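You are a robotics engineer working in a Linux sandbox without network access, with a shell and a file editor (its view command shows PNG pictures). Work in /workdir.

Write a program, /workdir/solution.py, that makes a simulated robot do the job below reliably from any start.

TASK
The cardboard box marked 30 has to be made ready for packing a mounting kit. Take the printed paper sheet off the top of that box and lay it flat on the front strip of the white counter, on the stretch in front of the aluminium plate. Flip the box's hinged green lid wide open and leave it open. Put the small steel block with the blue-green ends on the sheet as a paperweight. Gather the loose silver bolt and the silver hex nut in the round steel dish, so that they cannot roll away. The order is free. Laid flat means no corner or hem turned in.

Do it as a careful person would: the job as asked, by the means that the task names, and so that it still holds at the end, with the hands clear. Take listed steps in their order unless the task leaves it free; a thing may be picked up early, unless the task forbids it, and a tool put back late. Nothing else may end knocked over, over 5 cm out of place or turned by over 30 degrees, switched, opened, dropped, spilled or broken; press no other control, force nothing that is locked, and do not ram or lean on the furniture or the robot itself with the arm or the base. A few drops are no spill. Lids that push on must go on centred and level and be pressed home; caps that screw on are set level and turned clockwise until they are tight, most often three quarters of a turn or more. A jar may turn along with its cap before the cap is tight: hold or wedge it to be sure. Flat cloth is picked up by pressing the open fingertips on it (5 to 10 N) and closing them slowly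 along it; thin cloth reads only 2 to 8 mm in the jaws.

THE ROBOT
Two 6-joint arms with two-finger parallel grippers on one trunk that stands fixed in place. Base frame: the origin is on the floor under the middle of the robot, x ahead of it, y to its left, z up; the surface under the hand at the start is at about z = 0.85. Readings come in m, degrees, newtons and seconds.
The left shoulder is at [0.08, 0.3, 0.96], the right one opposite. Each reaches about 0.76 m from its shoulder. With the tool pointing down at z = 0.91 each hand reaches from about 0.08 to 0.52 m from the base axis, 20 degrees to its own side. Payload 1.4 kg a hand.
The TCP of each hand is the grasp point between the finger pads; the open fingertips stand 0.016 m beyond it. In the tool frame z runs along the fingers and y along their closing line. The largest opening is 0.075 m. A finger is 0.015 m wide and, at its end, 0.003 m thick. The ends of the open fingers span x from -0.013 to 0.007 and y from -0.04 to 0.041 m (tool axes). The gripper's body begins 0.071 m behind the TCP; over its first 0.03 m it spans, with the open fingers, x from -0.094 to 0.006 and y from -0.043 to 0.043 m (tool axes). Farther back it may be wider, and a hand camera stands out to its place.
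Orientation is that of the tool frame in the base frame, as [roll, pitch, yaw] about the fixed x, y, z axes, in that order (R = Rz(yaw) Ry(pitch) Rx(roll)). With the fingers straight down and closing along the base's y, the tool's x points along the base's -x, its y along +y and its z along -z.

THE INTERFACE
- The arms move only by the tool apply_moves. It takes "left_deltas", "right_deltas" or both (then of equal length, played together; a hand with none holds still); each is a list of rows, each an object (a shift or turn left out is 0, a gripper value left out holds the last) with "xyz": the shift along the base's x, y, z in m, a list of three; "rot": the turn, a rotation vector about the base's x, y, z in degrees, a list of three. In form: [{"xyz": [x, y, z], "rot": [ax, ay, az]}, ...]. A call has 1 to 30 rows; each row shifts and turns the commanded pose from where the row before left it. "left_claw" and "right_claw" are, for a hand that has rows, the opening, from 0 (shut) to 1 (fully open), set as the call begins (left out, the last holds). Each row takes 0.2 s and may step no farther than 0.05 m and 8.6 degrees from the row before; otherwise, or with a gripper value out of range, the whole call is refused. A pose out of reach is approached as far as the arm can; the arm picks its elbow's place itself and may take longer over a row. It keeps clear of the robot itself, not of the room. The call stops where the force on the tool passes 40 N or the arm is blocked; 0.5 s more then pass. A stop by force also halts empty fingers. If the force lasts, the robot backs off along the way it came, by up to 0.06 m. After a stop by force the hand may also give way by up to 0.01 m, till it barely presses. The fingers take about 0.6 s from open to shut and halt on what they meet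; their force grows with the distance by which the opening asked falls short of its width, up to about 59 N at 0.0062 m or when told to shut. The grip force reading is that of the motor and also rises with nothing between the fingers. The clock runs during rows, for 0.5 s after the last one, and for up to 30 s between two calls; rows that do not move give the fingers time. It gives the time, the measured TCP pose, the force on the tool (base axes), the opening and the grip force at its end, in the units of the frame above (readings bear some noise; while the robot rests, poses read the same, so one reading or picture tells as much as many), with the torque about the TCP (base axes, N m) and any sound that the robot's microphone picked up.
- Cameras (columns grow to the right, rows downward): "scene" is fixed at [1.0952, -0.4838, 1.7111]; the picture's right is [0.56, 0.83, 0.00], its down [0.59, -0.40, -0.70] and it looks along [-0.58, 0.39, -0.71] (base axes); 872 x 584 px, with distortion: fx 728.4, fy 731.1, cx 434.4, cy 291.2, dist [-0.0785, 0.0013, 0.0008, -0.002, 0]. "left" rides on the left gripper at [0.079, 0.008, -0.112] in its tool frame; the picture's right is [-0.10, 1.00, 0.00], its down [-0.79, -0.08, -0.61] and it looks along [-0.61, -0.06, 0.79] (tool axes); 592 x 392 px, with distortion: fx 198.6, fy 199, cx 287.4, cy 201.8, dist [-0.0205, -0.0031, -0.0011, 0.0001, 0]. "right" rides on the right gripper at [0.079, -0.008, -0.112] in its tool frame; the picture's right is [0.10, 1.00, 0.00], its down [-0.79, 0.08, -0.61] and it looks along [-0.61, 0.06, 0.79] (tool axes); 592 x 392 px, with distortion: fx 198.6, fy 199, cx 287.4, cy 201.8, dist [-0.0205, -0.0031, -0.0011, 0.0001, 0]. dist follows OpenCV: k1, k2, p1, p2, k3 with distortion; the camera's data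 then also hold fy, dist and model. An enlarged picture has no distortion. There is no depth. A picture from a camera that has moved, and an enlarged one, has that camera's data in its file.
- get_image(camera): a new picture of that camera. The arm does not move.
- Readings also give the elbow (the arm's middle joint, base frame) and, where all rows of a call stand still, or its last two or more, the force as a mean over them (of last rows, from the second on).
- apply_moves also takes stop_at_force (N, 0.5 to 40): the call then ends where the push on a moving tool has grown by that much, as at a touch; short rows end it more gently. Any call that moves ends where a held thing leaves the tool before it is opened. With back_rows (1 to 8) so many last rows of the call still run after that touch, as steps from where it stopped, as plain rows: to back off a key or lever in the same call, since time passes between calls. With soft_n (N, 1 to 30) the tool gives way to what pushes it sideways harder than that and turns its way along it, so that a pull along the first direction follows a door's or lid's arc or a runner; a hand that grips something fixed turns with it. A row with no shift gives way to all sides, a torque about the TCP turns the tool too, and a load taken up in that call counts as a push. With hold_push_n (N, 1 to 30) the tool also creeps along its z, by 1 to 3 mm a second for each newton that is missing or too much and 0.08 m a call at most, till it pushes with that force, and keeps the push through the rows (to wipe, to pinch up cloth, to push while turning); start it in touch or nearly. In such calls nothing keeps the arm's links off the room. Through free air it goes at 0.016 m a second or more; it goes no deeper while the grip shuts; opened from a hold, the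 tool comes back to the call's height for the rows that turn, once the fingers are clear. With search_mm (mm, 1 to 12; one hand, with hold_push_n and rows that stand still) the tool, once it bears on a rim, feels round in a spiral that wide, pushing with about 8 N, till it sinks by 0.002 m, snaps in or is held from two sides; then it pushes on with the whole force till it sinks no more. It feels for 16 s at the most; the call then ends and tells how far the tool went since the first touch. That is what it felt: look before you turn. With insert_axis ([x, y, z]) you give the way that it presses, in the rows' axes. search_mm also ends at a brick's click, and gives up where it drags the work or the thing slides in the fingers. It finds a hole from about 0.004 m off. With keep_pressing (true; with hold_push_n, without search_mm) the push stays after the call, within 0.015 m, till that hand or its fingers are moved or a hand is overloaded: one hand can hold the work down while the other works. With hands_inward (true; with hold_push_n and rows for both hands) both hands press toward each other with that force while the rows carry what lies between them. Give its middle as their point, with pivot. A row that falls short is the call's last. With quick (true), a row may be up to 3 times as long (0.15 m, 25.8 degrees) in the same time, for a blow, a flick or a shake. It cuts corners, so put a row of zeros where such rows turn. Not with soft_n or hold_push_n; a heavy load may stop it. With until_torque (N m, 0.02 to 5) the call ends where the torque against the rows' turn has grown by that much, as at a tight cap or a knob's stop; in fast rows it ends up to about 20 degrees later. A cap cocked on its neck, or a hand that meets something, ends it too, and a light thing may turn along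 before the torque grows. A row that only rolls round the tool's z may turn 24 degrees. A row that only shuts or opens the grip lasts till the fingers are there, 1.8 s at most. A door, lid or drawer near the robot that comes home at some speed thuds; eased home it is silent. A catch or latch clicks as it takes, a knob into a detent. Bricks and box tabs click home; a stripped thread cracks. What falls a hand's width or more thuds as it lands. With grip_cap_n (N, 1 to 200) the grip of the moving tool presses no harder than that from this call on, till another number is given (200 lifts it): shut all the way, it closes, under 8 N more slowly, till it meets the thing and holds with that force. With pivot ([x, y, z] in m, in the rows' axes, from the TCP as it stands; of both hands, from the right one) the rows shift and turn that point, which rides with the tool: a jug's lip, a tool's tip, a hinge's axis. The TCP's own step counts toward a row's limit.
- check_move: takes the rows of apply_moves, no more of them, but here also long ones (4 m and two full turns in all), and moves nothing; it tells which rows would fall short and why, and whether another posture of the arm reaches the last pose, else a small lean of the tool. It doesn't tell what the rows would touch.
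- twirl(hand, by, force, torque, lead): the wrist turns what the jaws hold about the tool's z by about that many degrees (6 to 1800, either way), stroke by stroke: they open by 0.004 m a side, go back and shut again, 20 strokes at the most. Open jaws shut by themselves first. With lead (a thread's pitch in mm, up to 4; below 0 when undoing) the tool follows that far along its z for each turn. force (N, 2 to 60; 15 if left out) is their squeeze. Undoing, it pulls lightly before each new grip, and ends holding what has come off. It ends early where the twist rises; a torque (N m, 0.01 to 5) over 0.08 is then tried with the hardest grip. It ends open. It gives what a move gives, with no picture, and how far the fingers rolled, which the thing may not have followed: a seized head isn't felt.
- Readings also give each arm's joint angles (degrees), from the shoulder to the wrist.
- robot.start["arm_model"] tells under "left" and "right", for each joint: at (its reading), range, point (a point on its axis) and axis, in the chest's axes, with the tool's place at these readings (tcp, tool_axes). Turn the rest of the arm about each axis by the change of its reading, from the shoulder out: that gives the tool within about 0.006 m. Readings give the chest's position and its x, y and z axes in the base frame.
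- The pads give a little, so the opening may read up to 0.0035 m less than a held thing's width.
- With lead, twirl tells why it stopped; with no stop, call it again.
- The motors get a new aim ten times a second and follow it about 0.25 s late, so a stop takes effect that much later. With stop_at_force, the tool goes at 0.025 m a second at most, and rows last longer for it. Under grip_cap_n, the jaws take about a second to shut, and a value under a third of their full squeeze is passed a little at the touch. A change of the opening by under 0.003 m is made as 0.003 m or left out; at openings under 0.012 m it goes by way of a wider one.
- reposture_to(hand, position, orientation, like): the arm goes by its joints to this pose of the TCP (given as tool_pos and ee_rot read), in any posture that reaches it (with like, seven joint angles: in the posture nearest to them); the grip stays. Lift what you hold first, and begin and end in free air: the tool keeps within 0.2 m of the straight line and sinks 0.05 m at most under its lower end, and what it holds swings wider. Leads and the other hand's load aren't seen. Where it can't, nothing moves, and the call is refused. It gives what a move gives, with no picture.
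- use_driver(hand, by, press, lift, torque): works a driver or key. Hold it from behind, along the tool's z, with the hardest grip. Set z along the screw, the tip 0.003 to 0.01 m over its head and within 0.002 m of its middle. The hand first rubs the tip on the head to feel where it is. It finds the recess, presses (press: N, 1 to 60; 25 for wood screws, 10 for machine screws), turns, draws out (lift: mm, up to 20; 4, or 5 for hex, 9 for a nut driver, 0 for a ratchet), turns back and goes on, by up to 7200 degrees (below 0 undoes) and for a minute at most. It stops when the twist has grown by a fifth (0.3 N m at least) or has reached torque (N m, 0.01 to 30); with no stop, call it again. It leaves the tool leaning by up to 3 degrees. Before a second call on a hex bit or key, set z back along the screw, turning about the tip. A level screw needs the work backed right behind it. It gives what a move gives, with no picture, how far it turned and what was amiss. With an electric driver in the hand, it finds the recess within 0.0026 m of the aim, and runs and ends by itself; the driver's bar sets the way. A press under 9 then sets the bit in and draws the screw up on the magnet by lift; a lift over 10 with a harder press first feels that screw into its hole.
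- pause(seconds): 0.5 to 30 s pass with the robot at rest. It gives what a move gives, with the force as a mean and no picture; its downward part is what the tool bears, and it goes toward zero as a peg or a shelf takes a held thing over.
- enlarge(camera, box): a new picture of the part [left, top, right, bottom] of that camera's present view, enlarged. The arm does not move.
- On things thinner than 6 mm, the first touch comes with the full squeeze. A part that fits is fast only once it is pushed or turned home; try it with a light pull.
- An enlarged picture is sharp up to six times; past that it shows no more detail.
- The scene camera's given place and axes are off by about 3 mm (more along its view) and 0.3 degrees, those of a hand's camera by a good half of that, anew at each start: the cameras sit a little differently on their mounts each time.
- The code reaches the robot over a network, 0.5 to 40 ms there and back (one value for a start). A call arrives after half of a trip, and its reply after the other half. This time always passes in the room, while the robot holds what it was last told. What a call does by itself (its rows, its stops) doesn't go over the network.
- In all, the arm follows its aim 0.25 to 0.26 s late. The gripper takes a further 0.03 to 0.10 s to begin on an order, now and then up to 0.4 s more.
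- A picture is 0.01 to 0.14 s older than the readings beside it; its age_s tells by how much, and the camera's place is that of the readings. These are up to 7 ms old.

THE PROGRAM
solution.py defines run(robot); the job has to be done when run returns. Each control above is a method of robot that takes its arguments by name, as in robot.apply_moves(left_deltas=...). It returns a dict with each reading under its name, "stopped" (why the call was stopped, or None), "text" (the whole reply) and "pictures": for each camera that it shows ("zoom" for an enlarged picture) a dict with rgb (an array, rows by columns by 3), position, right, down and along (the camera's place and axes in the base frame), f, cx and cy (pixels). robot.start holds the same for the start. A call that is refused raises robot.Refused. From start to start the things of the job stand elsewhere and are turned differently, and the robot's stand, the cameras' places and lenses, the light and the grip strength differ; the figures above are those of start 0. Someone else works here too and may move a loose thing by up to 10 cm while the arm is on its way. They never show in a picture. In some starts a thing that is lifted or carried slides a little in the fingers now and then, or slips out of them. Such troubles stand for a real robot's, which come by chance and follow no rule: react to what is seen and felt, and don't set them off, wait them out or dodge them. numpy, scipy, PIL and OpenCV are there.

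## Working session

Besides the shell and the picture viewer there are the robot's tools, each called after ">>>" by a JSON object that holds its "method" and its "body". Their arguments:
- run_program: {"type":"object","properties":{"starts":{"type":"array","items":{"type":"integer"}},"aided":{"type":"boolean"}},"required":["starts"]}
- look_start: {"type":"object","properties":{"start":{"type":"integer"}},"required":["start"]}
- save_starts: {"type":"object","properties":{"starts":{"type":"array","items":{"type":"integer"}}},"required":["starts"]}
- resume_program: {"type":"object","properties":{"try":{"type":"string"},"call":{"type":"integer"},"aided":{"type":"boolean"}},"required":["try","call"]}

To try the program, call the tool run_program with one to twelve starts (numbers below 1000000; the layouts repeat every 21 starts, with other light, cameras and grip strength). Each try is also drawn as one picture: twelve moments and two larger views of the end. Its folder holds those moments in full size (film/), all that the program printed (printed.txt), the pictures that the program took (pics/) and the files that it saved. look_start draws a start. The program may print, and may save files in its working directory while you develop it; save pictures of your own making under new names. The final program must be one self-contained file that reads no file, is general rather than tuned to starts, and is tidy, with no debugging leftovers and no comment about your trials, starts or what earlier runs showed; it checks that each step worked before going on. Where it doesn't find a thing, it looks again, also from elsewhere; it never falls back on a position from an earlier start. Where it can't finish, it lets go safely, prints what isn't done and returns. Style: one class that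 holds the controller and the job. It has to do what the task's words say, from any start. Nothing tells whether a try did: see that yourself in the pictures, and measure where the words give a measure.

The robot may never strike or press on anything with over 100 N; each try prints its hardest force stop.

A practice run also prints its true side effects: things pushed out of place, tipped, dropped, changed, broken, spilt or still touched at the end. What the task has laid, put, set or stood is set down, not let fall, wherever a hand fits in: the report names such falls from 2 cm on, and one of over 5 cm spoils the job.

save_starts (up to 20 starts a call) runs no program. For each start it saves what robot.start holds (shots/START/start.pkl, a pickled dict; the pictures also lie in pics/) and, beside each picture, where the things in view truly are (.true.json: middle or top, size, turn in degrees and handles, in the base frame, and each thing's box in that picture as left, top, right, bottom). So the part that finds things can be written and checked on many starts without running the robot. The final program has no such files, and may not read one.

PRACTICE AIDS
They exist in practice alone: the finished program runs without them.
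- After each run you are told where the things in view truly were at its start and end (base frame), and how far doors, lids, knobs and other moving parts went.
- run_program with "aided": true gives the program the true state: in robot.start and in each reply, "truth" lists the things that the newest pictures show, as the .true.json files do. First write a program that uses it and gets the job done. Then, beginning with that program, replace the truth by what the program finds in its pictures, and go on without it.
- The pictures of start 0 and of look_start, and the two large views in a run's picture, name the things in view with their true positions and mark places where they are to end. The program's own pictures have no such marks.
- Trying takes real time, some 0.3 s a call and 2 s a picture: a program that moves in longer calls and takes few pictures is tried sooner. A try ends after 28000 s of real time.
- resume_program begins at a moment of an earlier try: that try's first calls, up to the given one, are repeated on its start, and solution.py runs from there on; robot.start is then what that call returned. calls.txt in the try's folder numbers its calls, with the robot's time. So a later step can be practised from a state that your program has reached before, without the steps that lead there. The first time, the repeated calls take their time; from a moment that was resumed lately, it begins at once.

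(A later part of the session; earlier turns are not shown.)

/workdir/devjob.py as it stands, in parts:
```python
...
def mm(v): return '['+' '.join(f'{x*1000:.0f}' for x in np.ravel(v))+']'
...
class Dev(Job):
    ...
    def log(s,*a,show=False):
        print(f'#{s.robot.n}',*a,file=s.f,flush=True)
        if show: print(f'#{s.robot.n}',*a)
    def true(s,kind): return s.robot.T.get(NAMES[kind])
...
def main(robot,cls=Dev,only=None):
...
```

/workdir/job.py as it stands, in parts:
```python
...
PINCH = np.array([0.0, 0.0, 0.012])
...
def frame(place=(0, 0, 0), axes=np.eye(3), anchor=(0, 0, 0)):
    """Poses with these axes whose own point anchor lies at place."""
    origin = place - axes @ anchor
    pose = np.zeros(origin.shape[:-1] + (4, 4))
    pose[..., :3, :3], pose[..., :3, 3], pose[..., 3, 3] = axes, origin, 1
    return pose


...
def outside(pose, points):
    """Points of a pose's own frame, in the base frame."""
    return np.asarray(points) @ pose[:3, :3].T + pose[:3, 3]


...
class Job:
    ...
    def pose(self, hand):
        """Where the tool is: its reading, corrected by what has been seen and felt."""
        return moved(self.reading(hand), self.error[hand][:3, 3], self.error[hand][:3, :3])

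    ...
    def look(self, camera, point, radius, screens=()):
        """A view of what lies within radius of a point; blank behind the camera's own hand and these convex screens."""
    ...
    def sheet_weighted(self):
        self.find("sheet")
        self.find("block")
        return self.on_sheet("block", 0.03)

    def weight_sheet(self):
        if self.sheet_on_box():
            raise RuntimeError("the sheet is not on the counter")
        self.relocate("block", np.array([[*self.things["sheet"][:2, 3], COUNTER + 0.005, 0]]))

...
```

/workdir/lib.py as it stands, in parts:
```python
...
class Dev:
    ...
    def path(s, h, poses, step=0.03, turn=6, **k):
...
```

```bash
cd /workdir && sed -n 800,1200p job.py
```

```text
    def relocate(self, kind, goals):
        """Move a part to the best of some goals on the counter."""
        hand = self.pick(kind, goals)
        if not self.set_down(hand, self.carry(hand, goals, 0.03)):
            raise RuntimeError(f"something is in the {kind}'s way")
        self.withdraw()

    def free_places(self, kind, *wishes):
        """Goals on the front strip that leave room for the hand, the cheaper the nearer they are to a wished place."""
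        offsets = lattice(np.arange(-0.06, 0.061, 0.03), np.arange(-0.09, 0.091, 0.03))
        places = np.vstack([np.column_stack([wish + offsets, np.full(len(offsets), COUNTER)]) for wish in wishes])
        crowded = self.relief(places[:, None] + np.vstack([radius * CIRCLE for radius in (0.025, 0.05, 0.07)]), [kind])
        near_edge = inside(self.bench, places)[:, 0] < STRETCH[0, 0] + 0.06
        costs = np.tile(200 * np.linalg.norm(offsets, axis=1), len(wishes)) + 5000 * crowded.max(1) + 200 * near_edge
        return np.column_stack([places, costs])[np.argsort(costs)[:8]]

    # --- bolt and nut

    def in_dish(self, kind):
        """Whether a part has been seen to rest on the dish's floor."""
        return kind in self.things and self.things[kind][2, 3] > DISH_FLOOR - 0.005

    def stowed(self, kind):
        self.find("dish")
        if not self.in_dish(kind):
            self.find(kind)
        return self.in_dish(kind)

    def stow(self, kind):
        def goals():
            offsets = np.vstack([[0, 0, 0], 0.016 * CIRCLE[::3], *[0.024 * CIRCLE[::3]] * (kind == "nut")])
            places = [*self.things["dish"][:2, 3], DISH_FLOOR] + offsets
            return np.column_stack([places, 600 * np.linalg.norm(offsets, axis=1)])

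        hand = self.pick(kind, goals())
        for _ in range(5):
            drop = self.carry(hand, goals(), RIM - DISH_FLOOR + CLEAR)
            before = self.things["dish"]
            if kind == "bolt":
                # To one side, which leaves the nut room near the middle.
                sides = moved(drop, np.outer([-0.016, 0.016], turn(UP, heading(drop))[:, 1]))
                drop = min(sides, key=partial(apart, before))
            if not self.sight(hand, "dish", 0.13, 0.37):
                self.withdraw()
                self.find("dish")
                continue
            rise = (RIM - self.things["dish"][2, 3]) * UP
            self.correct(hand, rise)
            self.things["dish"] = moved(self.things["dish"], rise)
            shift = (self.things["dish"] - before)[:3, 3] * [1, 1, 0]
            if np.linalg.norm(shift) < 0.02 and self.set_down(hand, moved(drop, shift)):
                break
        else:
            raise RuntimeError(f"the {kind} does not go into the dish")
        if not self.sight(hand, kind, 0.04, 0.37):
            del self.things[kind]
            self.lost.add(kind)

    # --- sheet

    def box_hand(self):
        return "left" if self.things["box"][1, 3] > 0 else "right"

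    def at_box(self, hand, place, pitch, anchor=TIP, yaw=10):
        """The pose, with one finger above the other, that puts a point of the tool at a place of the box's frame."""
        return self.things["box"] @ frame(np.array(place), attitude(-yaw * SIDE[hand], pitch, 90 * SIDE[hand]), anchor)

    def over_box(self):
        """The pose from which a hand sees both the front and the top of the box."""
        return self.at_box(self.box_hand(), [-0.1, 0, 0.05], 42)

    def sheet_on_box(self):
        return "sheet" in self.things and self.things["sheet"][2, 3] > BOX_TOP - 0.01

    def jut(self, sheets):
        """How far sheets at these poses stick out of the stretch in front of the plate, in depth and sideways."""
        corners = inside(self.bench, spread(sheets, SHEET_CORNERS))[..., :2]
        return np.maximum(STRETCH[0] - corners, corners - STRETCH[1]).max(-2)

    def on_sheet(self, kind, margin=0.0):
        limits = [SHEET_DEPTH / 2 - margin, SHEET_WIDTH / 2 - margin, 0.02]
        return kind in self.things and np.all(np.abs(inside(self.things["sheet"], self.things[kind][:3, 3])) < limits)

    def sheet_laid(self):
        sheet = self.find("sheet")
        return not self.sheet_on_box() and np.all(self.jut(sheet) < [0.004, 0.045])

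    def sheet_places(self, yaws, skip=()):
        """Poses for the sheet on the counter, and their costs: low where it is free and well in front of the plate."""
        x, y, yaw = lattice(np.arange(-0.3, -0.175, 0.01), np.arange(-0.15, 0.051, 0.01), yaws).T
        sheets = self.bench @ frame(np.column_stack([x, y, 0 * x + COUNTER - BOX_TOP]), turn(UP, yaw))
        covered = spread(sheets, lattice(np.linspace(-0.06, 0.12, 16), np.linspace(-0.088, 0.088, 16), [0]))
        crowded = self.relief(covered, ["box", *skip]).max(1)
        return sheets, (20000 * crowded + np.maximum(0, self.jut(sheets) + [0.018, 0.012]) @ [4000, 1000]
                        + 150 * np.hypot(x + 0.22, y + 0.025))

    def plan_layout(self, hand):
        """The cost, the tool's pose and the sheet's pose for laying the sheet down, held as it now lies on the box."""
        skew = heading(self.things["sheet"]) - heading(self.things["box"])
        sheets, costs = self.sheet_places(skew + np.arange(-14, 15, 7))
        plans = []
        for index in np.argsort(costs)[:150]:
            spin = heading(sheets[index]) - heading(self.things["sheet"])
            for pitch, height, bend in ((63, 0.022, 0), (55, 0.026, 4), (47, 0.032, 8)):
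                axes = turn(UP, spin) @ self.at_box(hand, [0, 0, 0], pitch)[:3, :3]
                tips = outside(sheets[index], [BITE - SHEET_DEPTH / 2, 0, height])
                plans.append((costs[index] + bend + 0.15 * abs(spin), frame(tips, axes, TIP), sheets[index]))
        costs, poses, sheets = map(np.array, zip(*plans))
        costs += self.rate(hand, [poses, moved(poses, -0.04 * AHEAD)], 0.02)
        return costs.min(), poses[costs.argmin()], sheets[costs.argmin()]

    def sheet_edge(self):
        """The middle of the sheet's front edge, in the box's frame."""
        return inside(self.things["box"], outside(self.things["sheet"], [-SHEET_DEPTH / 2, 0, 0]))

    def overhang(self, hand):
        """Look at the sheet on the box and return how far its edge juts out in front."""
        if not (self.sight(hand, "sheet", 0.04) and self.sheet_on_box()):
            raise RuntimeError("the sheet is not where it was")
        return -BOX_DEPTH / 2 - self.sheet_edge()[0]

    def press(self, hand, depth, back):
        """Lower the hand on to what is under it, and lean on that a little; back is the way toward the robot."""
        self.touch(hand, depth, 0.15 * back)
        self.nudge(hand, max(0, 0.018 - (self.pose(hand) - self.aim[hand])[2, 3]) * (0.5 * back - UP), 0.004)

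    def ease_off(self, hand, height):
        """Take the pressure off without sliding, and rise."""
        self.nudge(hand, (self.pose(hand) - self.aim[hand])[:3, 3] + 0.005 * UP, 0.008)
        self.nudge(hand, height * UP)

    def stroke(self, hand, length, pitch):
        """With the lower finger before the box's front, press the upper finger's pad on the sheet and draw it back."""
        box, opening = self.things["box"], 0.057 / np.sin(np.radians(pitch))
        pad, back = TIP + opening / 2 * SIDE[hand] * LEFT, -box[:3, 0]
        lane, deepest = inside(box, self.things["sheet"][:3, 3])[1], opening * np.cos(np.radians(pitch)) - 0.007

        def above(depth, height):
            return self.at_box(hand, [depth - BOX_DEPTH / 2, lane, height], pitch, pad)

        def reach():
            return inside(box, outside(self.pose(hand), pad))[0] + BOX_DEPTH / 2

        self.follow(hand, [above(-0.025, 0.05), above(-0.025, 0.02)], opening=opening)
        self.track(hand, [above(0.012, 0.018), above(deepest, 0.012)])
        self.press(hand, 0.03, back)
        end = max(reach() - length, 0.008)
        for _ in range(8):
            if reach() > end + 0.003:
                self.nudge(hand, 0.005 * back, 0.003)
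        self.ease_off(hand, 0.022)
        self.follow(hand, [above(-0.03, 0.03), above(-0.03, 0.06)])

    def slide_sheet(self, hand):
        """Stroke the sheet forward on the box until its edge can be gripped; the flatter, the more strokes it takes."""
        lookout = self.over_box()
        self.travel(hand, lookout, FULL)
        try:
            self.align(hand)
        except RuntimeError:
            # A sheet that already juts out hides the box's front from above.
            self.follow(hand, [self.at_box(hand, [-0.13, 0, 0.04], 50), self.at_box(hand, [-0.13, 0, 0.005], 78)])
            self.align(hand)
            self.follow(hand, [self.at_box(hand, [-0.13, 0, 0.05], 50), lookout])
        for pitch in (57, 57, 59, 61, 63, 65, 65):
            missing = OVERHANG - self.overhang(hand)
            if missing < 0.007:
                return
            self.stroke(hand, missing, pitch)
            self.follow(hand, [lookout])
        raise RuntimeError("the sheet does not slide")

    def shift_sheet(self):
        """Drag a sheet that lies on the counter to its place, with both fingertips pressed on it."""
        sheet = self.things["sheet"]
        skew = wrap(heading(sheet) - heading(self.bench), 180)
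        twist = np.clip(-skew, -25, 25)
        places, costs = self.sheet_places([skew + twist], ["block"] if self.on_sheet("block") else [])
        shift = (places[np.argmin(costs + [200 * apart(place, sheet) for place in places])] - sheet)[:3, 3] * [1, 1, 0]
        x, y, pitch, yaw = lattice((0, -0.035, 0.035), (0, -0.04, 0.04), range(12, 56, 6), (0, -15, 15)).T
        spots, plans = outside(sheet, np.column_stack([x, y, 0 * x])), []
        for hand in HANDS:
            starts = frame(spots, attitude(self.bearing(hand, spots) + yaw, pitch), TIP)
            costs = self.rate(hand, [moved(starts, 0.05 * UP), starts, moved(starts, shift, turn(UP, twist))], 0.06)
            costs += 300 * np.hypot(x, y) + 0.3 * pitch + 0.2 * np.abs(yaw)
            plans.append((costs.min(), hand, starts[costs.argmin()]))
        cost, hand, start = min(plans, key=lambda plan: plan[0])
        if cost == np.inf:
            raise RuntimeError("the sheet lies out of reach")
        self.travel(hand, moved(start, 0.05 * UP), 0.06)
        self.follow(hand, [moved(start, 0.02 * UP)])
        self.press(hand, 0.05, turn(UP, heading(start))[:, 0])
        end = self.pose(hand)[:3, 3] + shift
        for spin in turn(UP, twist * np.array([0.7, 0.3, 0])):
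            self.follow(hand, [moved(self.aim[hand], (end - self.pose(hand)[:3, 3]) * [0.9, 0.9, 0], spin)], 0.005)
        self.ease_off(hand, 0.04)

    def grip_sheet(self, hand):
        """Take the jutting edge of the sheet between the fingers and draw the sheet off the box."""
        def by_edge(depth, height, pitch=78):
            x, y, _ = self.sheet_edge()
            return self.at_box(hand, [x + depth, y, height], pitch)

        self.follow(hand, [by_edge(-0.035, 0.04, 50), by_edge(-0.03, 0.005)])
        self.grip(hand, 0.04)
        self.align(hand)
        # Gripped below the lid's level, the sheet would take a crease.
        way_in = [by_edge(-0.018, 0), by_edge(-0.008, 0), by_edge(0.006, 0.002), by_edge(BITE, 0.004)]
        self.track(hand, way_in, 0.008)
        self.held[hand] = "sheet"
        self.grip(hand, 0)
        self.check_hold(hand)
        return [by_edge(0.01, 0.014), by_edge(-0.05, 0.008), by_edge(-0.09, -0.012, 68)]

    def clear_stretch(self):
        """Move the block aside if it leaves the sheet no good place."""
        with suppress(RuntimeError):
            self.find("block")
        self.withdraw()
        hindrance = self.sheet_places([0])[1].min() - self.sheet_places([0], ["block"])[1].min()
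        if hindrance > 30 and not self.on_sheet("block"):
            asides = outside(self.bench, [[-0.24, -0.25, 0], [-0.24, 0.2, 0]])[:, :2]
            self.relocate("block", self.free_places("block", *asides))

    def lay_sheet(self):
        self.clear_stretch()
        if not self.sheet_on_box():
            return self.shift_sheet()
        if apart(self.things["sheet"], self.things["box"]) > 0.06:
            self.things["box"] = self.things["sheet"]
        hand = self.box_hand()
        self.slide_sheet(hand)
        way_out = self.grip_sheet(hand)
        _, layout, self.things["sheet"] = self.plan_layout(hand)
        self.follow(hand, way_out, 0.01)
        error = np.clip((self.things["box"] - self.bench)[:3, 3], -0.02, 0.02)
        self.track(hand, moved(layout, error + np.outer([0.016, 0.008, 0], UP + AHEAD)))
        self.check_hold(hand)
        del self.held[hand]
        loose = self.aim[hand] @ frame(0.011 * SIDE[hand] * LEFT)
        self.follow(hand, [loose] * 3, opening=0.022)
        steep = moved(loose, -0.01 * AHEAD, turn(loose[:3, 0] * SIDE[hand], 25))
        self.follow(hand, [steep, moved(steep, -0.035 * AHEAD)], 0.01)

    # --- lid

    def by_hinge(self, hand, angle, radius, pitch, lane=0.0):
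        """The pose that puts the fingertips at an angle and a radius about the lid's hinge."""
        place = outside(hinged(np.eye(4), angle), [-radius, lane, 0])
        return self.at_box(hand, place, pitch, yaw=11 + angle / 18)

    def see_lid(self, hand):
        """Look down at the box from in front of it and note how far its lid stands open."""
        self.follow(hand, [self.by_hinge(hand, 17, 0.16, 58)])
        self.align(hand)
        self.lid = lid_angle(self.look(hand, outside(self.things["box"], [0.02, 0, 0.03]), 0.2), self.things["box"])

    def catch_lid(self, hand):
        """Slide the fingertips up the box's front till they take the lid's edge along, and leave it ajar."""
        self.follow(hand, [self.by_hinge(hand, 1, 0.15, 80)])
        self.align(hand)
        approach = [self.by_hinge(hand, self.lid - 5, radius, 80) for radius in (0.137, 0.127, 0.118, 0.112)]
        self.track(hand, approach, 0.005)
        push, inward = min(0.006 + 0.002 * self.catches, 0.01), self.things["box"][:3, 0]
        self.catches += 1
        self.follow(hand, [moved(self.by_hinge(hand, angle, BOX_DEPTH, 80), (push + 0.0001 * angle) * inward)
                           for angle in np.linspace(self.lid - 6, 44, 14)], 0.003)
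        self.follow(hand, [self.by_hinge(hand, 44, 0.14, 80), self.by_hinge(hand, 27, 0.165, 70)], 0.01)

    def sweep_lid(self, hand):
        """Reach in under the lid's flap, push the lid over to its stop, and come back above the box."""
        entry = min(self.lid - 10, 30) / 2
        self.track(hand, [self.by_hinge(hand, *stage, 85, 0.035) for stage in (
            (0.7 * entry, 0.15), (0.7 * entry, 0.135), (0.85 * entry, 0.115), (1.1 * entry, 0.085))])
        with suppress(RuntimeError):
            self.follow(hand, [self.by_hinge(hand, *stage, 0.035) for stage in (
                (25, 0.08, 85), (45, 0.075, 85), (70, 0.07, 85), (90, 0.058, 85), (105, 0.048, 82),
                (122, 0.039, 78), (138, 0.033, 74))], 0.008)
            self.track(hand, [self.by_hinge(hand, *stage, 0.035) for stage in ((147, 0.031, 71), (154, 0.03, 68))])
        self.follow(hand, [self.by_hinge(hand, 80, 0.045, 70, 0.035), self.by_hinge(hand, 30, 0.11, 62, 0.02)])

    def open_lid(self):
        if "sheet" not in self.things or self.sheet_on_box():
            raise RuntimeError("the sheet may still be on the lid")
        if self.lid < 5:
            self.sight("scene", "box", 0.11)
        hand = self.box_hand()
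        self.travel(hand, self.by_hinge(hand, 20, 0.18, 55), 0)
        self.see_lid(hand)
        if self.lid < AJAR:
            self.catch_lid(hand)
            self.see_lid(hand)
        if self.lid < AJAR:
            raise RuntimeError("the fingertips did not catch the lid")
        if self.lid < WIDE_OPEN:
            self.sweep_lid(hand)
            self.see_lid(hand)

    # --- block

    def sheet_weighted(self):
        self.find("sheet")
        self.find("block")
        return self.on_sheet("block", 0.03)

    def weight_sheet(self):
        if self.sheet_on_box():
            raise RuntimeError("the sheet is not on the counter")
        self.relocate("block", np.array([[*self.things["sheet"][:2, 3], COUNTER + 0.005, 0]]))

    # --- the whole job

    def achieve(self, done, act, tries):
        """Act, so many times at the most, until a fresh look shows that a step is done; tell whether it is."""
        for attempt in range(tries + 1):
            try:
                self.let_go()
                self.withdraw()
                if self.bench is None:
                    self.bench = self.things["sheet"] = self.find("box")
                if done():
                    return True
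                if attempt < tries:
                    self.acts += 1
                    act()
            except (RuntimeError, self.robot.Refused) as trouble:
                print(f"Starting a step afresh: {trouble}.")
        return False

    def run(self):
        """Go through the steps, and through them again until nothing more needs doing."""
        steps = [("the bolt is not in the dish", partial(self.stowed, "bolt"), partial(self.stow, "bolt")),
                 ("the nut is not in the dish", partial(self.stowed, "nut"), partial(self.stow, "nut")),
                 ("the sheet does not lie in front of the plate", self.sheet_laid, self.lay_sheet),
                 ("the lid is not wide open", lambda: self.lid >= WIDE_OPEN, self.open_lid),
                 ("the block is not on the sheet", self.sheet_weighted, self.weight_sheet)]
        for tries in TRIES:
            self.acts = 0
            undone = [complaint for complaint, done, act in steps if not self.achieve(done, act, tries)]
            if not self.acts:
                break
        with suppress(RuntimeError, self.robot.Refused):
            self.let_go()
            self.withdraw()
        print(f"Not done: {'; '.join(undone)}." if undone else "The job is done.")


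def run(robot):
    Job(robot).run()
```

```bash
cd /workdir && cat lg.sh; ./lg.sh 041_start102 180 232 | cut -c1-220
```

```text
#!/bin/bash
# lg.sh run from to [pattern to drop]
awk -v a=$2 -v b=$3 '{n=substr($1,2)+0; if(n>=a&&n<=b)print}' runs/$1*/log.txt | grep -Ev "${4:-^$}" | sed 's/  */ /g'
#180 sweep_lid l aim [774 135 939] at 774.5 130.5 947.3 rot [-0.5 -0.6 0.8] op 0.0 F [ 0 -1 0]
#181 sweep_lid l aim [775 138 930] at 778.0 133.4 942.3 rot [-0.9 -1.2 0.6] op 0.0 F [ 1 -1 1]
#182 sweep_lid l aim [655 108 980] at 658.8 105.5 968.2 rot [0.1 1.3 0.5] op 0.0 F [-2 2 -2]
#183 see_lid l aim [600 83 972] at 605.6 81.2 964.6 rot [-0.1 0.8 0.5] op 0.0 F [ 8 -5 -1]
#184 align left 0.72 dz [0] [ 3.4 1.7 -0. ] box [709 90] 4.7 | true ('[710 93]', 3.0) 165.0
#185 lid 165 true (165.0, '[765 97 918]')
#186 withdraw l aim [600 83 999] at 602.1 81.6 985.4 rot [0.3 1.4 0.4] op 0.0 F [ 5 -3 -2]
#187 withdraw l aim [600 83 1029] at 602.9 82.1 1016.2 rot [0.3 1.3 0.4] op 0.0 F [ 0 2 -3]
#188 travel l aim [270 360 1030] at 272.0 358.7 1027.9 rot [-0.3 0.1 0. ] op 0.0 F [2 0 1]
#188 STEP open_lid True t=239 real=546
#189 glimpse scene sheet 0.11 0.89 [479 73 851] -0; 0.49 [453 41 918] 0 | true ('[475 62 850]', None)
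#190 glimpse scene block 0.03 0.74 [408 223 850] 160 | true ('[404 212 859]', -23.0)
#190 grasp block left [405 224 867] tilt 15 lean 0 yaw 160 cost 15
#191 travel l aim [405 224 937] at 400.7 225.0 936.6 rot [-0.6 0.7 0.8] op 74.9 F [-4 1 -2]
#192 straddle l aim [405 224 906] at 404.0 224.0 909.4 rot [-0.7 0. 0.6] op 74.9 F [1 0 3]
#193 glimpse left block 0.04 0.75 [407 207 850] 160 | true ('[404 212 859]', -23.0)
#194 straddle l aim [404 208 906] at 401.9 208.8 906.0 rot [-0.8 0.6 0.1] op 74.9 F [-4 2 -1]
#195 glimpse left block 0.04 0.77 [406 207 850] 160 | true ('[404 212 859]', -23.0)
#196 straddle l aim [403 208 875] at 403.4 207.3 879.9 rot [-1. 0.1 0. ] op 74.9 F [1 0 2]
#197 touch l aim [403 208 871] at 403.3 206.6 875.7 rot [-1. 0.1 0. ] op 74.9 F [1 1 3]
#198 touch l aim [403 208 867] at 402.9 206.7 871.9 rot [-0.9 0.2 0. ] op 74.9 F [0 0 0]
#199 touch l aim [403 208 863] at 403.4 206.6 867.5 rot [-0.9 0.2 0. ] op 74.9 F [-2 0 3]
#200 touch l aim [403 208 859] at 403.4 206.7 867.3 rot [-0.9 0.2 0.1] op 74.9 F [ 2 -1 6]
#201 touch l aim [403 208 855] at 403.3 206.3 866.7 rot [-0.7 0.1 0.1] op 74.9 F [1 0 8]
#202 glimpse left block 0.03 0.70 [407 207 850] 160 | true ('[404 212 859]', -23.0)
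#203 pick l aim [403 208 855] at 404.0 205.6 866.8 rot [-0.7 -0.2 0. ] op 57.2 F [0 0 8]
#204 pick l aim [404 206 872] at 400.7 206.0 867.8 rot [-0.1 0.8 0.3] op 56.9 F [ 0 0 -2]
#205 pick l aim [407 205 875] at 403.7 205.3 872.6 rot [-0.2 0.6 0.4] op 56.9 F [-2 1 -2]
#206 pick l aim [407 206 875] at 404.2 205.6 873.1 rot [-0.2 0.6 0.4] op 56.9 F [-1 0 -2]
#207 grip l aim [407 206 875] at 403.4 205.7 873.4 rot [-0.2 0.8 0.4] op 46.1 F [-1 0 -1]
#208 pick l aim [407 206 915] at 400.7 207.0 905.9 rot [0.1 1.9 0.4] op 46.1 F [ 0 0 -3]
#209 travel l aim [477 75 902] at 473.1 76.0 902.3 rot [-0.1 0.7 0.6] op 46.1 F [-7 3 -3]
#210 set_down l aim [477 75 894] at 475.0 75.1 898.4 rot [-0.4 0.3 0.6] op 46.1 F [1 0 0]
#211 set_down l aim [478 75 887] at 476.3 75.8 891.7 rot [-0.4 0.4 0.5] op 46.1 F [ 2 -2 2]
#212 set_down l aim [478 75 883] at 476.3 74.8 886.8 rot [-0.3 0.4 0.4] op 46.1 F [0 0 0]
#213 touch l aim [478 75 879] at 476.6 75.0 882.9 rot [-0.4 0.3 0.5] op 46.1 F [ 6 -3 0]
#214 touch l aim [478 75 875] at 476.2 74.5 878.6 rot [-0.4 0.3 0.4] op 46.1 F [0 0 0]
#215 touch l aim [478 75 871] at 475.9 73.8 875.0 rot [-0.4 0.3 0.4] op 46.1 F [4 0 2]
#216 touch l aim [478 75 867] at 477.1 73.7 874.6 rot [-0.5 0.2 0.4] op 46.1 F [2 0 4]
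#217 touch l aim [478 75 863] at 479.2 72.9 874.6 rot [-0.8 -0.3 0.4] op 46.1 F [ 4 -3 6]
#218 grip l aim [478 75 863] at 479.1 72.8 872.0 rot [-0.8 -0.1 0.4] op 58.3 F [ 2 -2 2]
#219 set_down l aim [478 75 913] at 476.5 74.8 909.4 rot [-0.1 1. 0.5] op 58.3 F [-6 4 -4]
#220 withdraw l aim [478 75 943] at 477.4 74.5 944.4 rot [-0.5 0.2 0.4] op 58.3 F [-8 4 -4]
#221 withdraw l aim [478 75 973] at 477.3 74.4 975.5 rot [-0.6 0.1 0.4] op 58.3 F [-8 5 -4]
#222 travel l aim [270 360 1030] at 268.4 358.2 1030.3 rot [-0.5 0.4 -0.1] op 58.3 F [ 2 -1 2]
#223 glimpse scene sheet 0.11 0.60 [479 73 851] 0; 0.32 [453 39 918] 1 | true ('[475 62 850]', None)
#224 glimpse scene block 0.03 0.54 [495 68 855] 128; 0.34 [471 101 855] 128 | true ('[492 60 860]', 126.0)
#224 STEP weight_sheet True t=280 real=637
#225 glimpse scene dish 0.11 0.66 [432 -191 892] 0 | true ('[425 -202 871]', 119.0)
#225 STEP bolt True t=280 real=639
#226 glimpse scene dish 0.11 0.66 [432 -191 892] 0 | true ('[425 -202 871]', 119.0)
#226 STEP nut True t=280 real=641
#227 glimpse scene sheet 0.11 0.60 [479 73 851] 0; 0.32 [453 39 918] 1 | true ('[475 62 850]', None)
#227 STEP lay_sheet True t=280 real=644
#227 STEP open_lid True t=280 real=644
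#228 glimpse scene sheet 0.11 0.60 [479 73 851] 0; 0.32 [453 39 918] 1 | true ('[475 62 850]', None)
#229 glimpse scene block 0.03 0.53 [494 67 855] 128; 0.31 [468 98 855] 132 | true ('[492 60 860]', 126.0)
#229 STEP weight_sheet True t=280 real=651
#229 The job is done.
```

View /workdir/runs/041_start102/film.png

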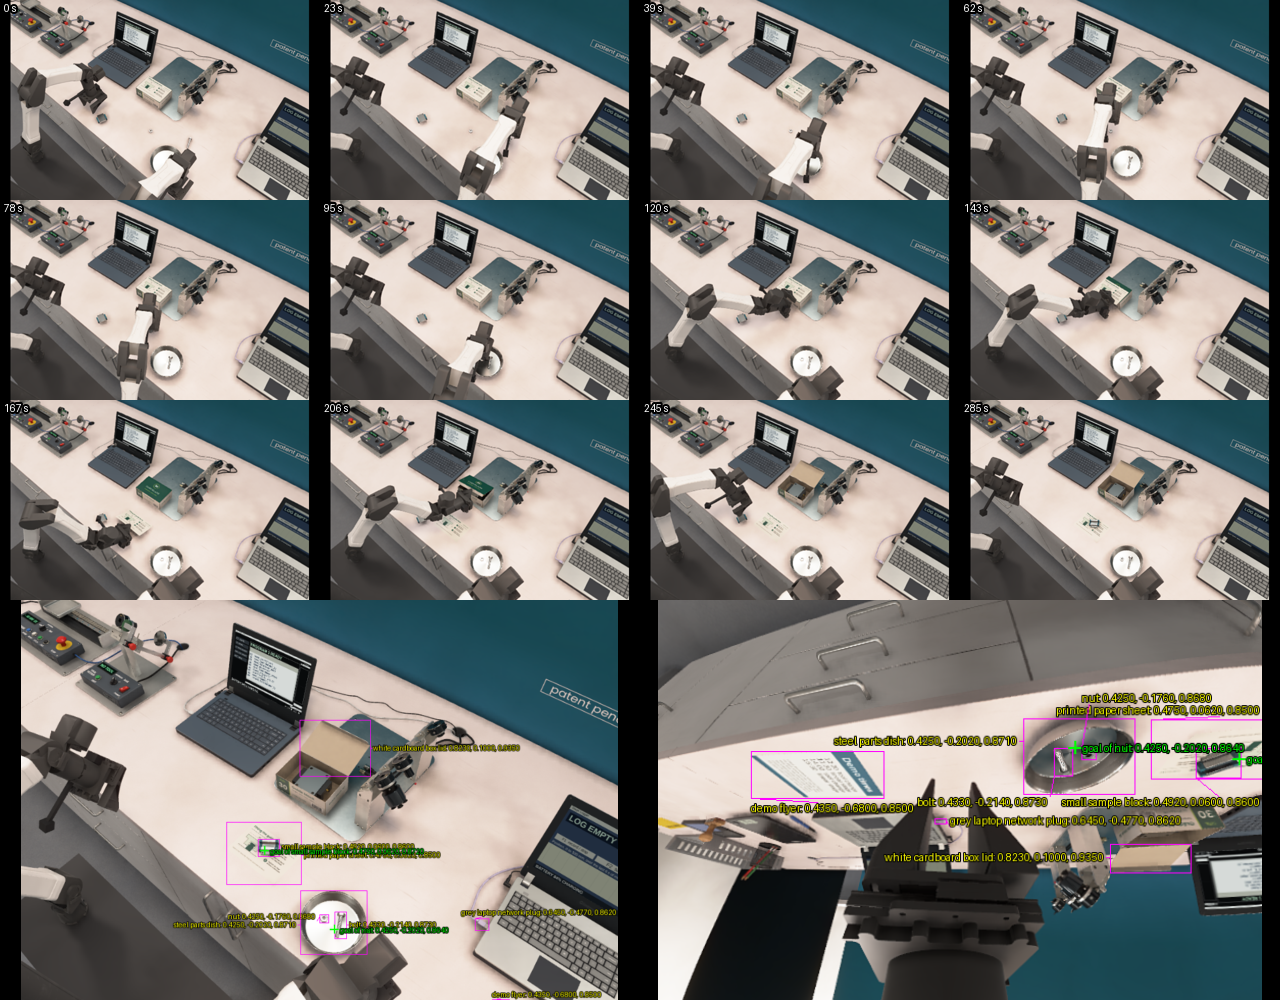

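```bash
cd /workdir && cat vw.py | head -60; python3 vw.py 3 500 041_start102:190,193,195,202,224,229; ls runs/041_start102/pics | tail -30; sed -n 200,225p runs/041_start102/calls.txt | cut -c1-200
```

```text
import pickle,glob,cv2,numpy as np,sys
from job import *
def load(run): return pickle.load(open(glob.glob(f'/workdir/runs/{run}*/views.pkl')[0],'rb'))
def rgb(v): return cv2.imdecode(v['jpg'],1)
def view(v):
    im=rgb(v); return develop(im,v['projection'],np.unpackbits(v['hidden'])[:im.shape[0]*im.shape[1]].reshape(im.shape[:2])>0)
def tile(ims,cols,w,out='/workdir/tmp/a.png'):
    ims=[cv2.resize(np.uint8(i if i.ndim==3 else np.dstack([i]*3)),(w,int(w*i.shape[0]/i.shape[1])),interpolation=cv2.INTER_AREA) for i in ims]
    h=max(i.shape[0] for i in ims); rows=(len(ims)+cols-1)//cols; M=np.zeros((rows*h,cols*w,3),np.uint8)
    for k,i in enumerate(ims): M[k//cols*h:k//cols*h+i.shape[0],k%cols*w:k%cols*w+w]=i
    cv2.imwrite(out,M[...,::-1])
def label(im,t): im=im.copy(); s=im.shape[1]/450; cv2.putText(im,str(t),(5,int(25*s)),0,.8*s,(255,0,0),max(1,int(2*s))); return im
if __name__=='__main__':
    ims=[]
    for a in sys.argv[3:]:
        run,ns=a.split(':'); V={v['n']:v for v in load(run)}
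        ims+=[label(rgb(V[int(n)]),f'{run}#{n}') for n in ns.split(',')]
    tile(ims,int(sys.argv[1]),int(sys.argv[2]))
202_zoom.json
202_zoom.png
213_zoom.json
213_zoom.png
214_zoom.json
214_zoom.png
219_zoom.json
219_zoom.png
220_zoom.json
220_zoom.png
224_zoom.json
224_zoom.png
226_zoom.json
226_zoom.png
233_zoom.json
233_zoom.png
256_zoom.json
256_zoom.png
257_zoom.json
257_zoom.png
258_zoom.json
258_zoom.png
259_zoom.json
259_zoom.png
260_zoom.json
260_zoom.png
261_zoom.json
261_zoom.png
262_zoom.json
262_zoom.png
200 251.8 s apply_moves
201 252.6 s apply_moves
202 252.6 s enlarge
203 254.5 s apply_moves
204 255.4 s apply_moves
205 256.1 s apply_moves
206 256.9 s apply_moves
207 258.4 s apply_moves
208 259.9 s apply_moves
209 263.5 s apply_moves
210 264.2 s apply_moves
211 265.0 s apply_moves
212 265.7 s apply_moves
213 266.4 s apply_moves
214 267.2 s apply_moves
215 267.9 s apply_moves
216 268.6 s apply_moves
217 269.4 s apply_moves
218 270.9 s apply_moves
219 272.6 s apply_moves
220 273.6 s apply_moves
221 274.5 s apply_moves
222 280.5 s apply_moves
223 280.5 s enlarge
224 281.8 s enlarge
225 282.0 s enlarge
```

View /workdir/tmp/a.png

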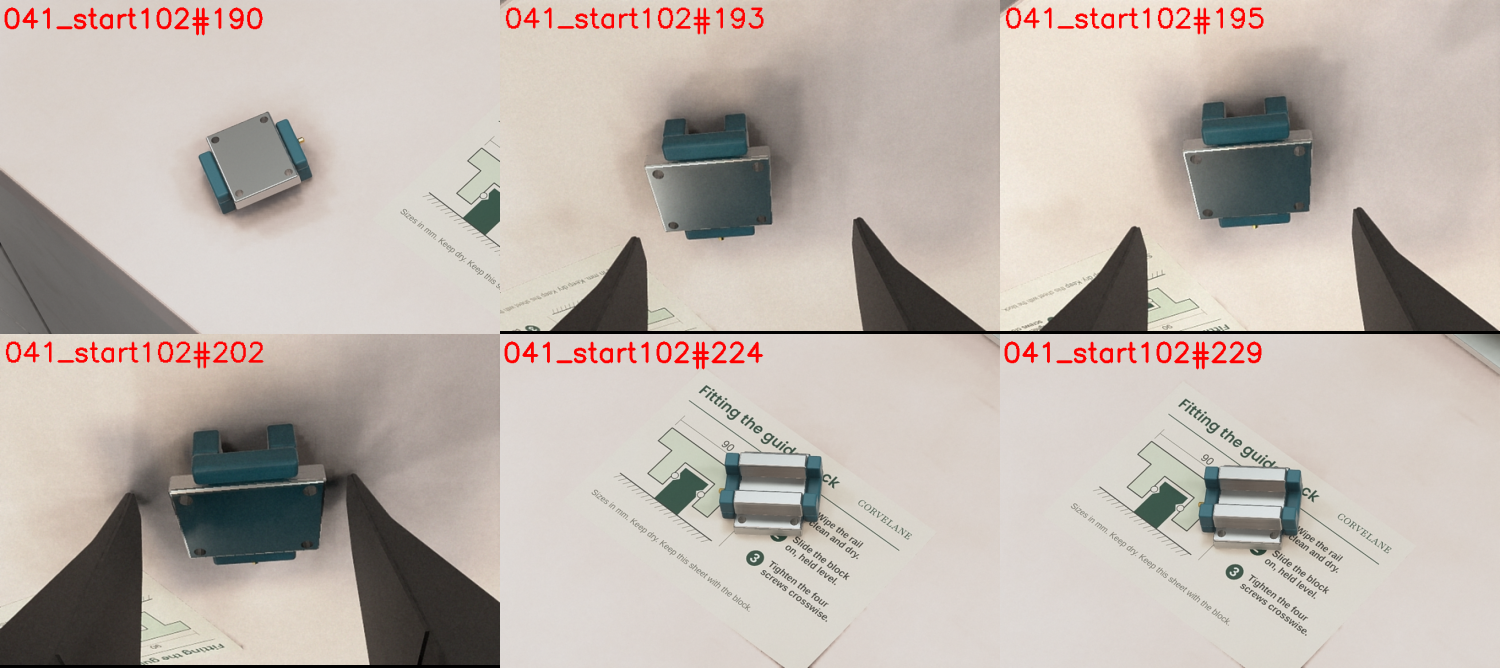

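```bash
cd /workdir && cat tmp/wrap.py; cat devjob.py; sed -n 186,191p runs/041_start102/calls.txt
```

```text
import sys; sys.path.insert(0,'/workdir')
import devjob,job
def run(robot): devjob.main(robot)
import sys,pickle,time,os,traceback,json; sys.path.insert(0,'/workdir')
import job
from job import *
NAMES={'nut':'nut','bolt':'bolt','block':'small sample block','dish':'steel parts dish','sheet':'printed paper sheet','box':'white cardboard box','lid':'white cardboard box lid'}
def mm(v): return '['+' '.join(f'{x*1000:.0f}' for x in np.ravel(v))+']'
LIMIT=7
class Abort(Exception): pass
class Proxy:
    def __init__(s,r):
        s.r=r; s.Refused=r.Refused; s.T={}; s.n=0; s.pics=[]; s.start=r.start; s.resumed=r.start['clock']>0.3; s.fresh=None
        if s.resumed:
            n=os.getcwd().split('start')[-1]; s.start=pickle.load(open(f'/workdir/tmp/start{n}.pkl','rb'))
            s.fresh=r.pause(seconds=0.5)
        else:
            n=os.getcwd().split('start')[-1]; pickle.dump({k:v for k,v in r.start.items() if k!='truth'},open(f'/workdir/tmp/start{n}.pkl','wb'))
        s.note(r.start)
    def note(s,rep):
        for t in rep.get('truth',[]): s.T[t['name']]=t
    def __getattr__(s,name):
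        def f(**k):
            rep=getattr(s.r,name)(**k); s.n+=1; s.note(rep); s.last=rep; return rep
        return f
class Dev(Job):
    only=None
    def __init__(s,robot):
        s.f=open('log.txt','w'); s.views=[]; s.t0=time.time()
        super().__init__(Proxy(robot))
        if s.robot.fresh:
            s.now.update(s.robot.fresh); s.aim={h:s.pose(h) for h in HANDS}
    def log(s,*a,show=False):
        print(f'#{s.robot.n}',*a,file=s.f,flush=True)
        if show: print(f'#{s.robot.n}',*a)
    def true(s,kind): return s.robot.T.get(NAMES[kind])
    def follow(s,hand,poses,step=0.02,opening=None):
        who=[f.name for f in traceback.extract_stack()[-4:-1] if f.name not in('nudge','wrap','track')][-1]
        try: super().follow(hand,poses,step,opening)
        finally:
            p=s.pose(hand); s.log(' ',who,hand[0],'aim',mm(s.aim[hand][:3,3]),'at',' '.join(f'{x*1000:.1f}' for x in p[:3,3]),'rot',np.round(Rotation.from_matrix(p[:3,:3]@s.aim[hand][:3,:3].T).as_rotvec(degrees=True),1),'op %.1f'%(1000*s.now[hand+'_opening']),'F',np.round(s.now[hand+'_contact_force']).astype(int))
    def look(s,camera,point,radius,screens=()):
        v=super().look(camera,point,radius,screens); pic=s.robot.last['pictures']['zoom']
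        s.views.append(dict(n=s.robot.n,camera=camera,who=[f.name for f in traceback.extract_stack()[-5:-1]],jpg=cv2.imencode('.png',pic['rgb'])[1],projection=v.projection,hidden=np.packbits(np.isnan(v.grey)),point=point,radius=radius,
            truth={k:s.true(k) for k in NAMES},things=dict(s.things),pose=s.pose(camera) if camera in HANDS else None))
        return v
    def glimpse(s,camera,kind,centre,radius,expected=None):
        out=super().glimpse(camera,kind,centre,radius,expected); t=s.true(kind); s.views[-1].update(kind=kind,centre=centre,search=radius)
        s.log('glimpse',camera,kind,radius,'; '.join(f'{sc:.2f} {mm(p[:3,3])} {heading(p):.0f}' for sc,p in out[:3]),'| true',t and (mm(t['centre']),t.get('yaw')))
        return out
    def align(s,hand):
        old=job.fit; sc=[]
        def f(*a): r=old(*a); sc.insert(0,r[0]); return r
        job.fit=f
        try: super().align(hand)
        finally:
            job.fit=old; t=s.true('box'); l=s.true('lid')
            s.log('align',hand,'%.2f'%sc[0],'dz',mm(s.error[hand][2,3]),np.round(Rotation.from_matrix(s.error[hand][:3,:3]).as_rotvec(degrees=True),1),'box',mm(s.things['box'][:2,3]),'%.1f'%heading(s.things['box']),'| true',t and (mm(t['centre'][:2]),t['yaw']+90),l and l['now'])
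    def overhang(s,hand):
        o=super().overhang(hand); t=s.true('sheet'); s.log('overhang',mm(o),'yaw %.1f'%heading(s.things['sheet']),t and (mm(t['centre']),t.get('lies_open')),s.true('box') and mm(s.true('box')['centre'])); return o
    def plan_grasp(s,kind,goals):
        c,h,g=super().plan_grasp(kind,goals)
        if c<np.inf: s.log('grasp',kind,h,mm(g[:3,3]),'tilt %.0f lean %.0f yaw %.0f cost %.0f'%(np.degrees(np.arccos(-g[2,2])),np.degrees(np.arcsin(g[2,1])),heading(g),c))
        return c,h,g
    def achieve(s,done,act,tries):
        name=getattr(act,'__name__',None) or act.args[0]
        if s.only and name not in s.only: return True
        ok=super().achieve(done,act,tries); s.log('STEP',name,ok,'t=%.0f real=%.0f'%(s.now['clock'],time.time()-s.t0),show=not ok); return ok
    def finish(s):
        pickle.dump(s.views,open('views.pkl','wb'))
def main(robot,cls=Dev,only=None):
    d=cls(robot); d.only=only
    cnt=[0]
    def pr(*a):
        d.log(*a,show=True); cnt[0]+=a[0].startswith('Starting')
        if cnt[0]>=LIMIT or time.time()-d.t0>1500: raise Abort()
    job.print=pr
    real=job.lid_angle
    def lid(view,box):
        t=d.true('lid'); 
        try: a=real(view,box)
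        except NotImplementedError: a=t['now']
        d.log('lid',a,'true',t and (t['now'],mm(t['pivot']))); return a
    job.lid_angle=lid
    try: d.run()
    except Abort: print('dev abort')
    finally: d.finish()
186 231.7 s apply_moves
187 232.6 s apply_moves
188 238.8 s apply_moves
189 238.8 s enlarge
190 240.4 s enlarge
191 244.7 s apply_moves
```

```bash
cd /workdir && cat > solution.py <<'EOF'
import sys; sys.path.insert(0,'/workdir')
import devjob,job
from job import *
class B(devjob.Dev):
    def follow(s,hand,poses,step=0.02,opening=None):
        super().follow(hand,poses,step,opening)
        if s.watch:
            v=s.look(hand,outside(s.pose(hand),PINCH),0.07); t=s.true('block'); s.log('   block',t and (devjob.mm(t['centre']),t.get('yaw')), s.robot.last.get('text','')[-150:].replace('\n',' ') if 0 else '')
    def pick(s,k,g):
        s.watch=True; return super().pick(k,g)
    def run(s):
        s.watch=False
        s.bench=frame([.699,.088,.917]); s.things['box']=frame([.709,.09,.917]); s.busy=set()
        s.things['sheet']=frame([.479,.073,.851]); s.things['block']=frame([.408,.223,.85])
        s.sheet_weighted(); s.weight_sheet(); s.sheet_weighted()
def run(robot): devjob.main(robot,B)
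EOF
```

```text
(no output)
```

>>> {"method": "resume_program", "body": {"try": "041_start102", "call": 188, "aided": true}}

```text
start 102: the program ran to its end; ended at 285 s after 66 calls; force stops 0; side effects: none; picture: runs/042_start102/film.png
truly, at the start (base frame, m): printed paper sheet middle [0.695, 0.095, 0.918], its own corners [[0.641, 0.178, 0.918], [0.642, 0.013, 0.92], [0.749, 0.013, 0.918], [0.748, 0.178, 0.919]], 100% lying open; counter front strip top [0.455, 0.12, 0.85], turned -90.0 degrees; white cardboard box lid middle [0.691, 0.095, 0.916], turned to -0.0 degrees (shut 0.0, open 165.0); small sample block middle [0.404, 0.212, 0.859], turned -23.0 degrees; bolt middle [0.576, -0.224, 0.859], turned -163.0 degrees; nut middle [0.511, -0.035, 0.854], turned -155.0 degrees; steel parts dish middle [0.425, -0.202, 0.871], turned 119.0 degrees; dark laptop down key middle [0.72, 0.306, 0.868], slid to -0.0 (shut 0.0, open 0.002); dark laptop up key middle [0.72, 0.324, 0.868], slid to -0.0 (shut 0.0, open 0.002); dark laptop right key middle [0.721, 0.288, 0.868], slid to -0.0 (shut 0.0, open 0.002); dark laptop left key middle [0.719, 0.342, 0.868], slid to -0.0 (shut 0.0, open 0.002); dark laptop ctrl key middle [0.718, 0.36, 0.868], slid to -0.0 (shut 0.0, open 0.002); dark laptop alt key middle [0.718, 0.377, 0.868], slid to -0.0 (shut 0.0, open 0.002); dark laptop shift key middle [0.738, 0.322, 0.868], slid to -0.0 (shut 0.0, open 0.002); dark laptop end key middle [0.74, 0.289, 0.868], slid to -0.0 (shut 0.0, open 0.002); dark laptop slash key middle [0.737, 0.356, 0.868], slid to -0.0 (shut 0.0, open 0.002)
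truly, at the end (base frame, m): printed paper sheet middle [0.475, 0.062, 0.85], its own corners [[0.422, 0.145, 0.85], [0.421, -0.02, 0.852], [0.528, -0.02, 0.85], [0.529, 0.145, 0.851]], 100% lying open; counter front strip top [0.455, 0.12, 0.85], turned -90.0 degrees; white cardboard box lid middle [0.823, 0.1, 0.935], turned to 165.0 degrees (shut 0.0, open 165.0); small sample block middle [0.474, 0.08, 0.86], turned -35.0 degrees; bolt middle [0.433, -0.214, 0.873], turned -154.0 degrees; parts dish top [0.425, -0.202, 0.864], turned 119.0 degrees; nut middle [0.425, -0.176, 0.868], turned -163.0 degrees; steel parts dish middle [0.425, -0.202, 0.871], turned 119.0 degrees; demo flyer middle [0.435, -0.68, 0.85], its own corners [[0.35, -0.777, 0.85], [0.498, -0.792, 0.85], [0.52, -0.583, 0.85], [0.372, -0.568, 0.85]], 100% lying open; grey laptop network plug middle [0.645, -0.477, 0.862], turned 1.0 degrees
truly, parts that move: white cardboard box lid turns from 0 (shut) to 165 (open) degrees: -0 at the start, -0 to 165 on the way, 165 at the end; dark laptop down key slides from 0 (shut) to 2 (open) mm: -0 at the start, -0 to -0 on the way, -0 at the end; dark laptop up key slides from 0 (shut) to 2 (open) mm: -0 at the start, -0 to -0 on the way, -0 at the end; dark laptop right key slides from 0 (shut) to 2 (open) mm: -0 at the start, -0 to -0 on the way, -0 at the end; dark laptop left key slides from 0 (shut) to 2 (open) mm: -0 at the start, -0 to -0 on the way, -0 at the end; dark laptop ctrl key slides from 0 (shut) to 2 (open) mm: -0 at the start, -0 to -0 on the way, -0 at the end; dark laptop alt key slides from 0 (shut) to 2 (open) mm: -0 at the start, -0 to -0 on the way, -0 at the end; dark laptop shift key slides from 0 (shut) to 2 (open) mm: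 -0 at the start, -0 to -0 on the way, -0 at the end
```

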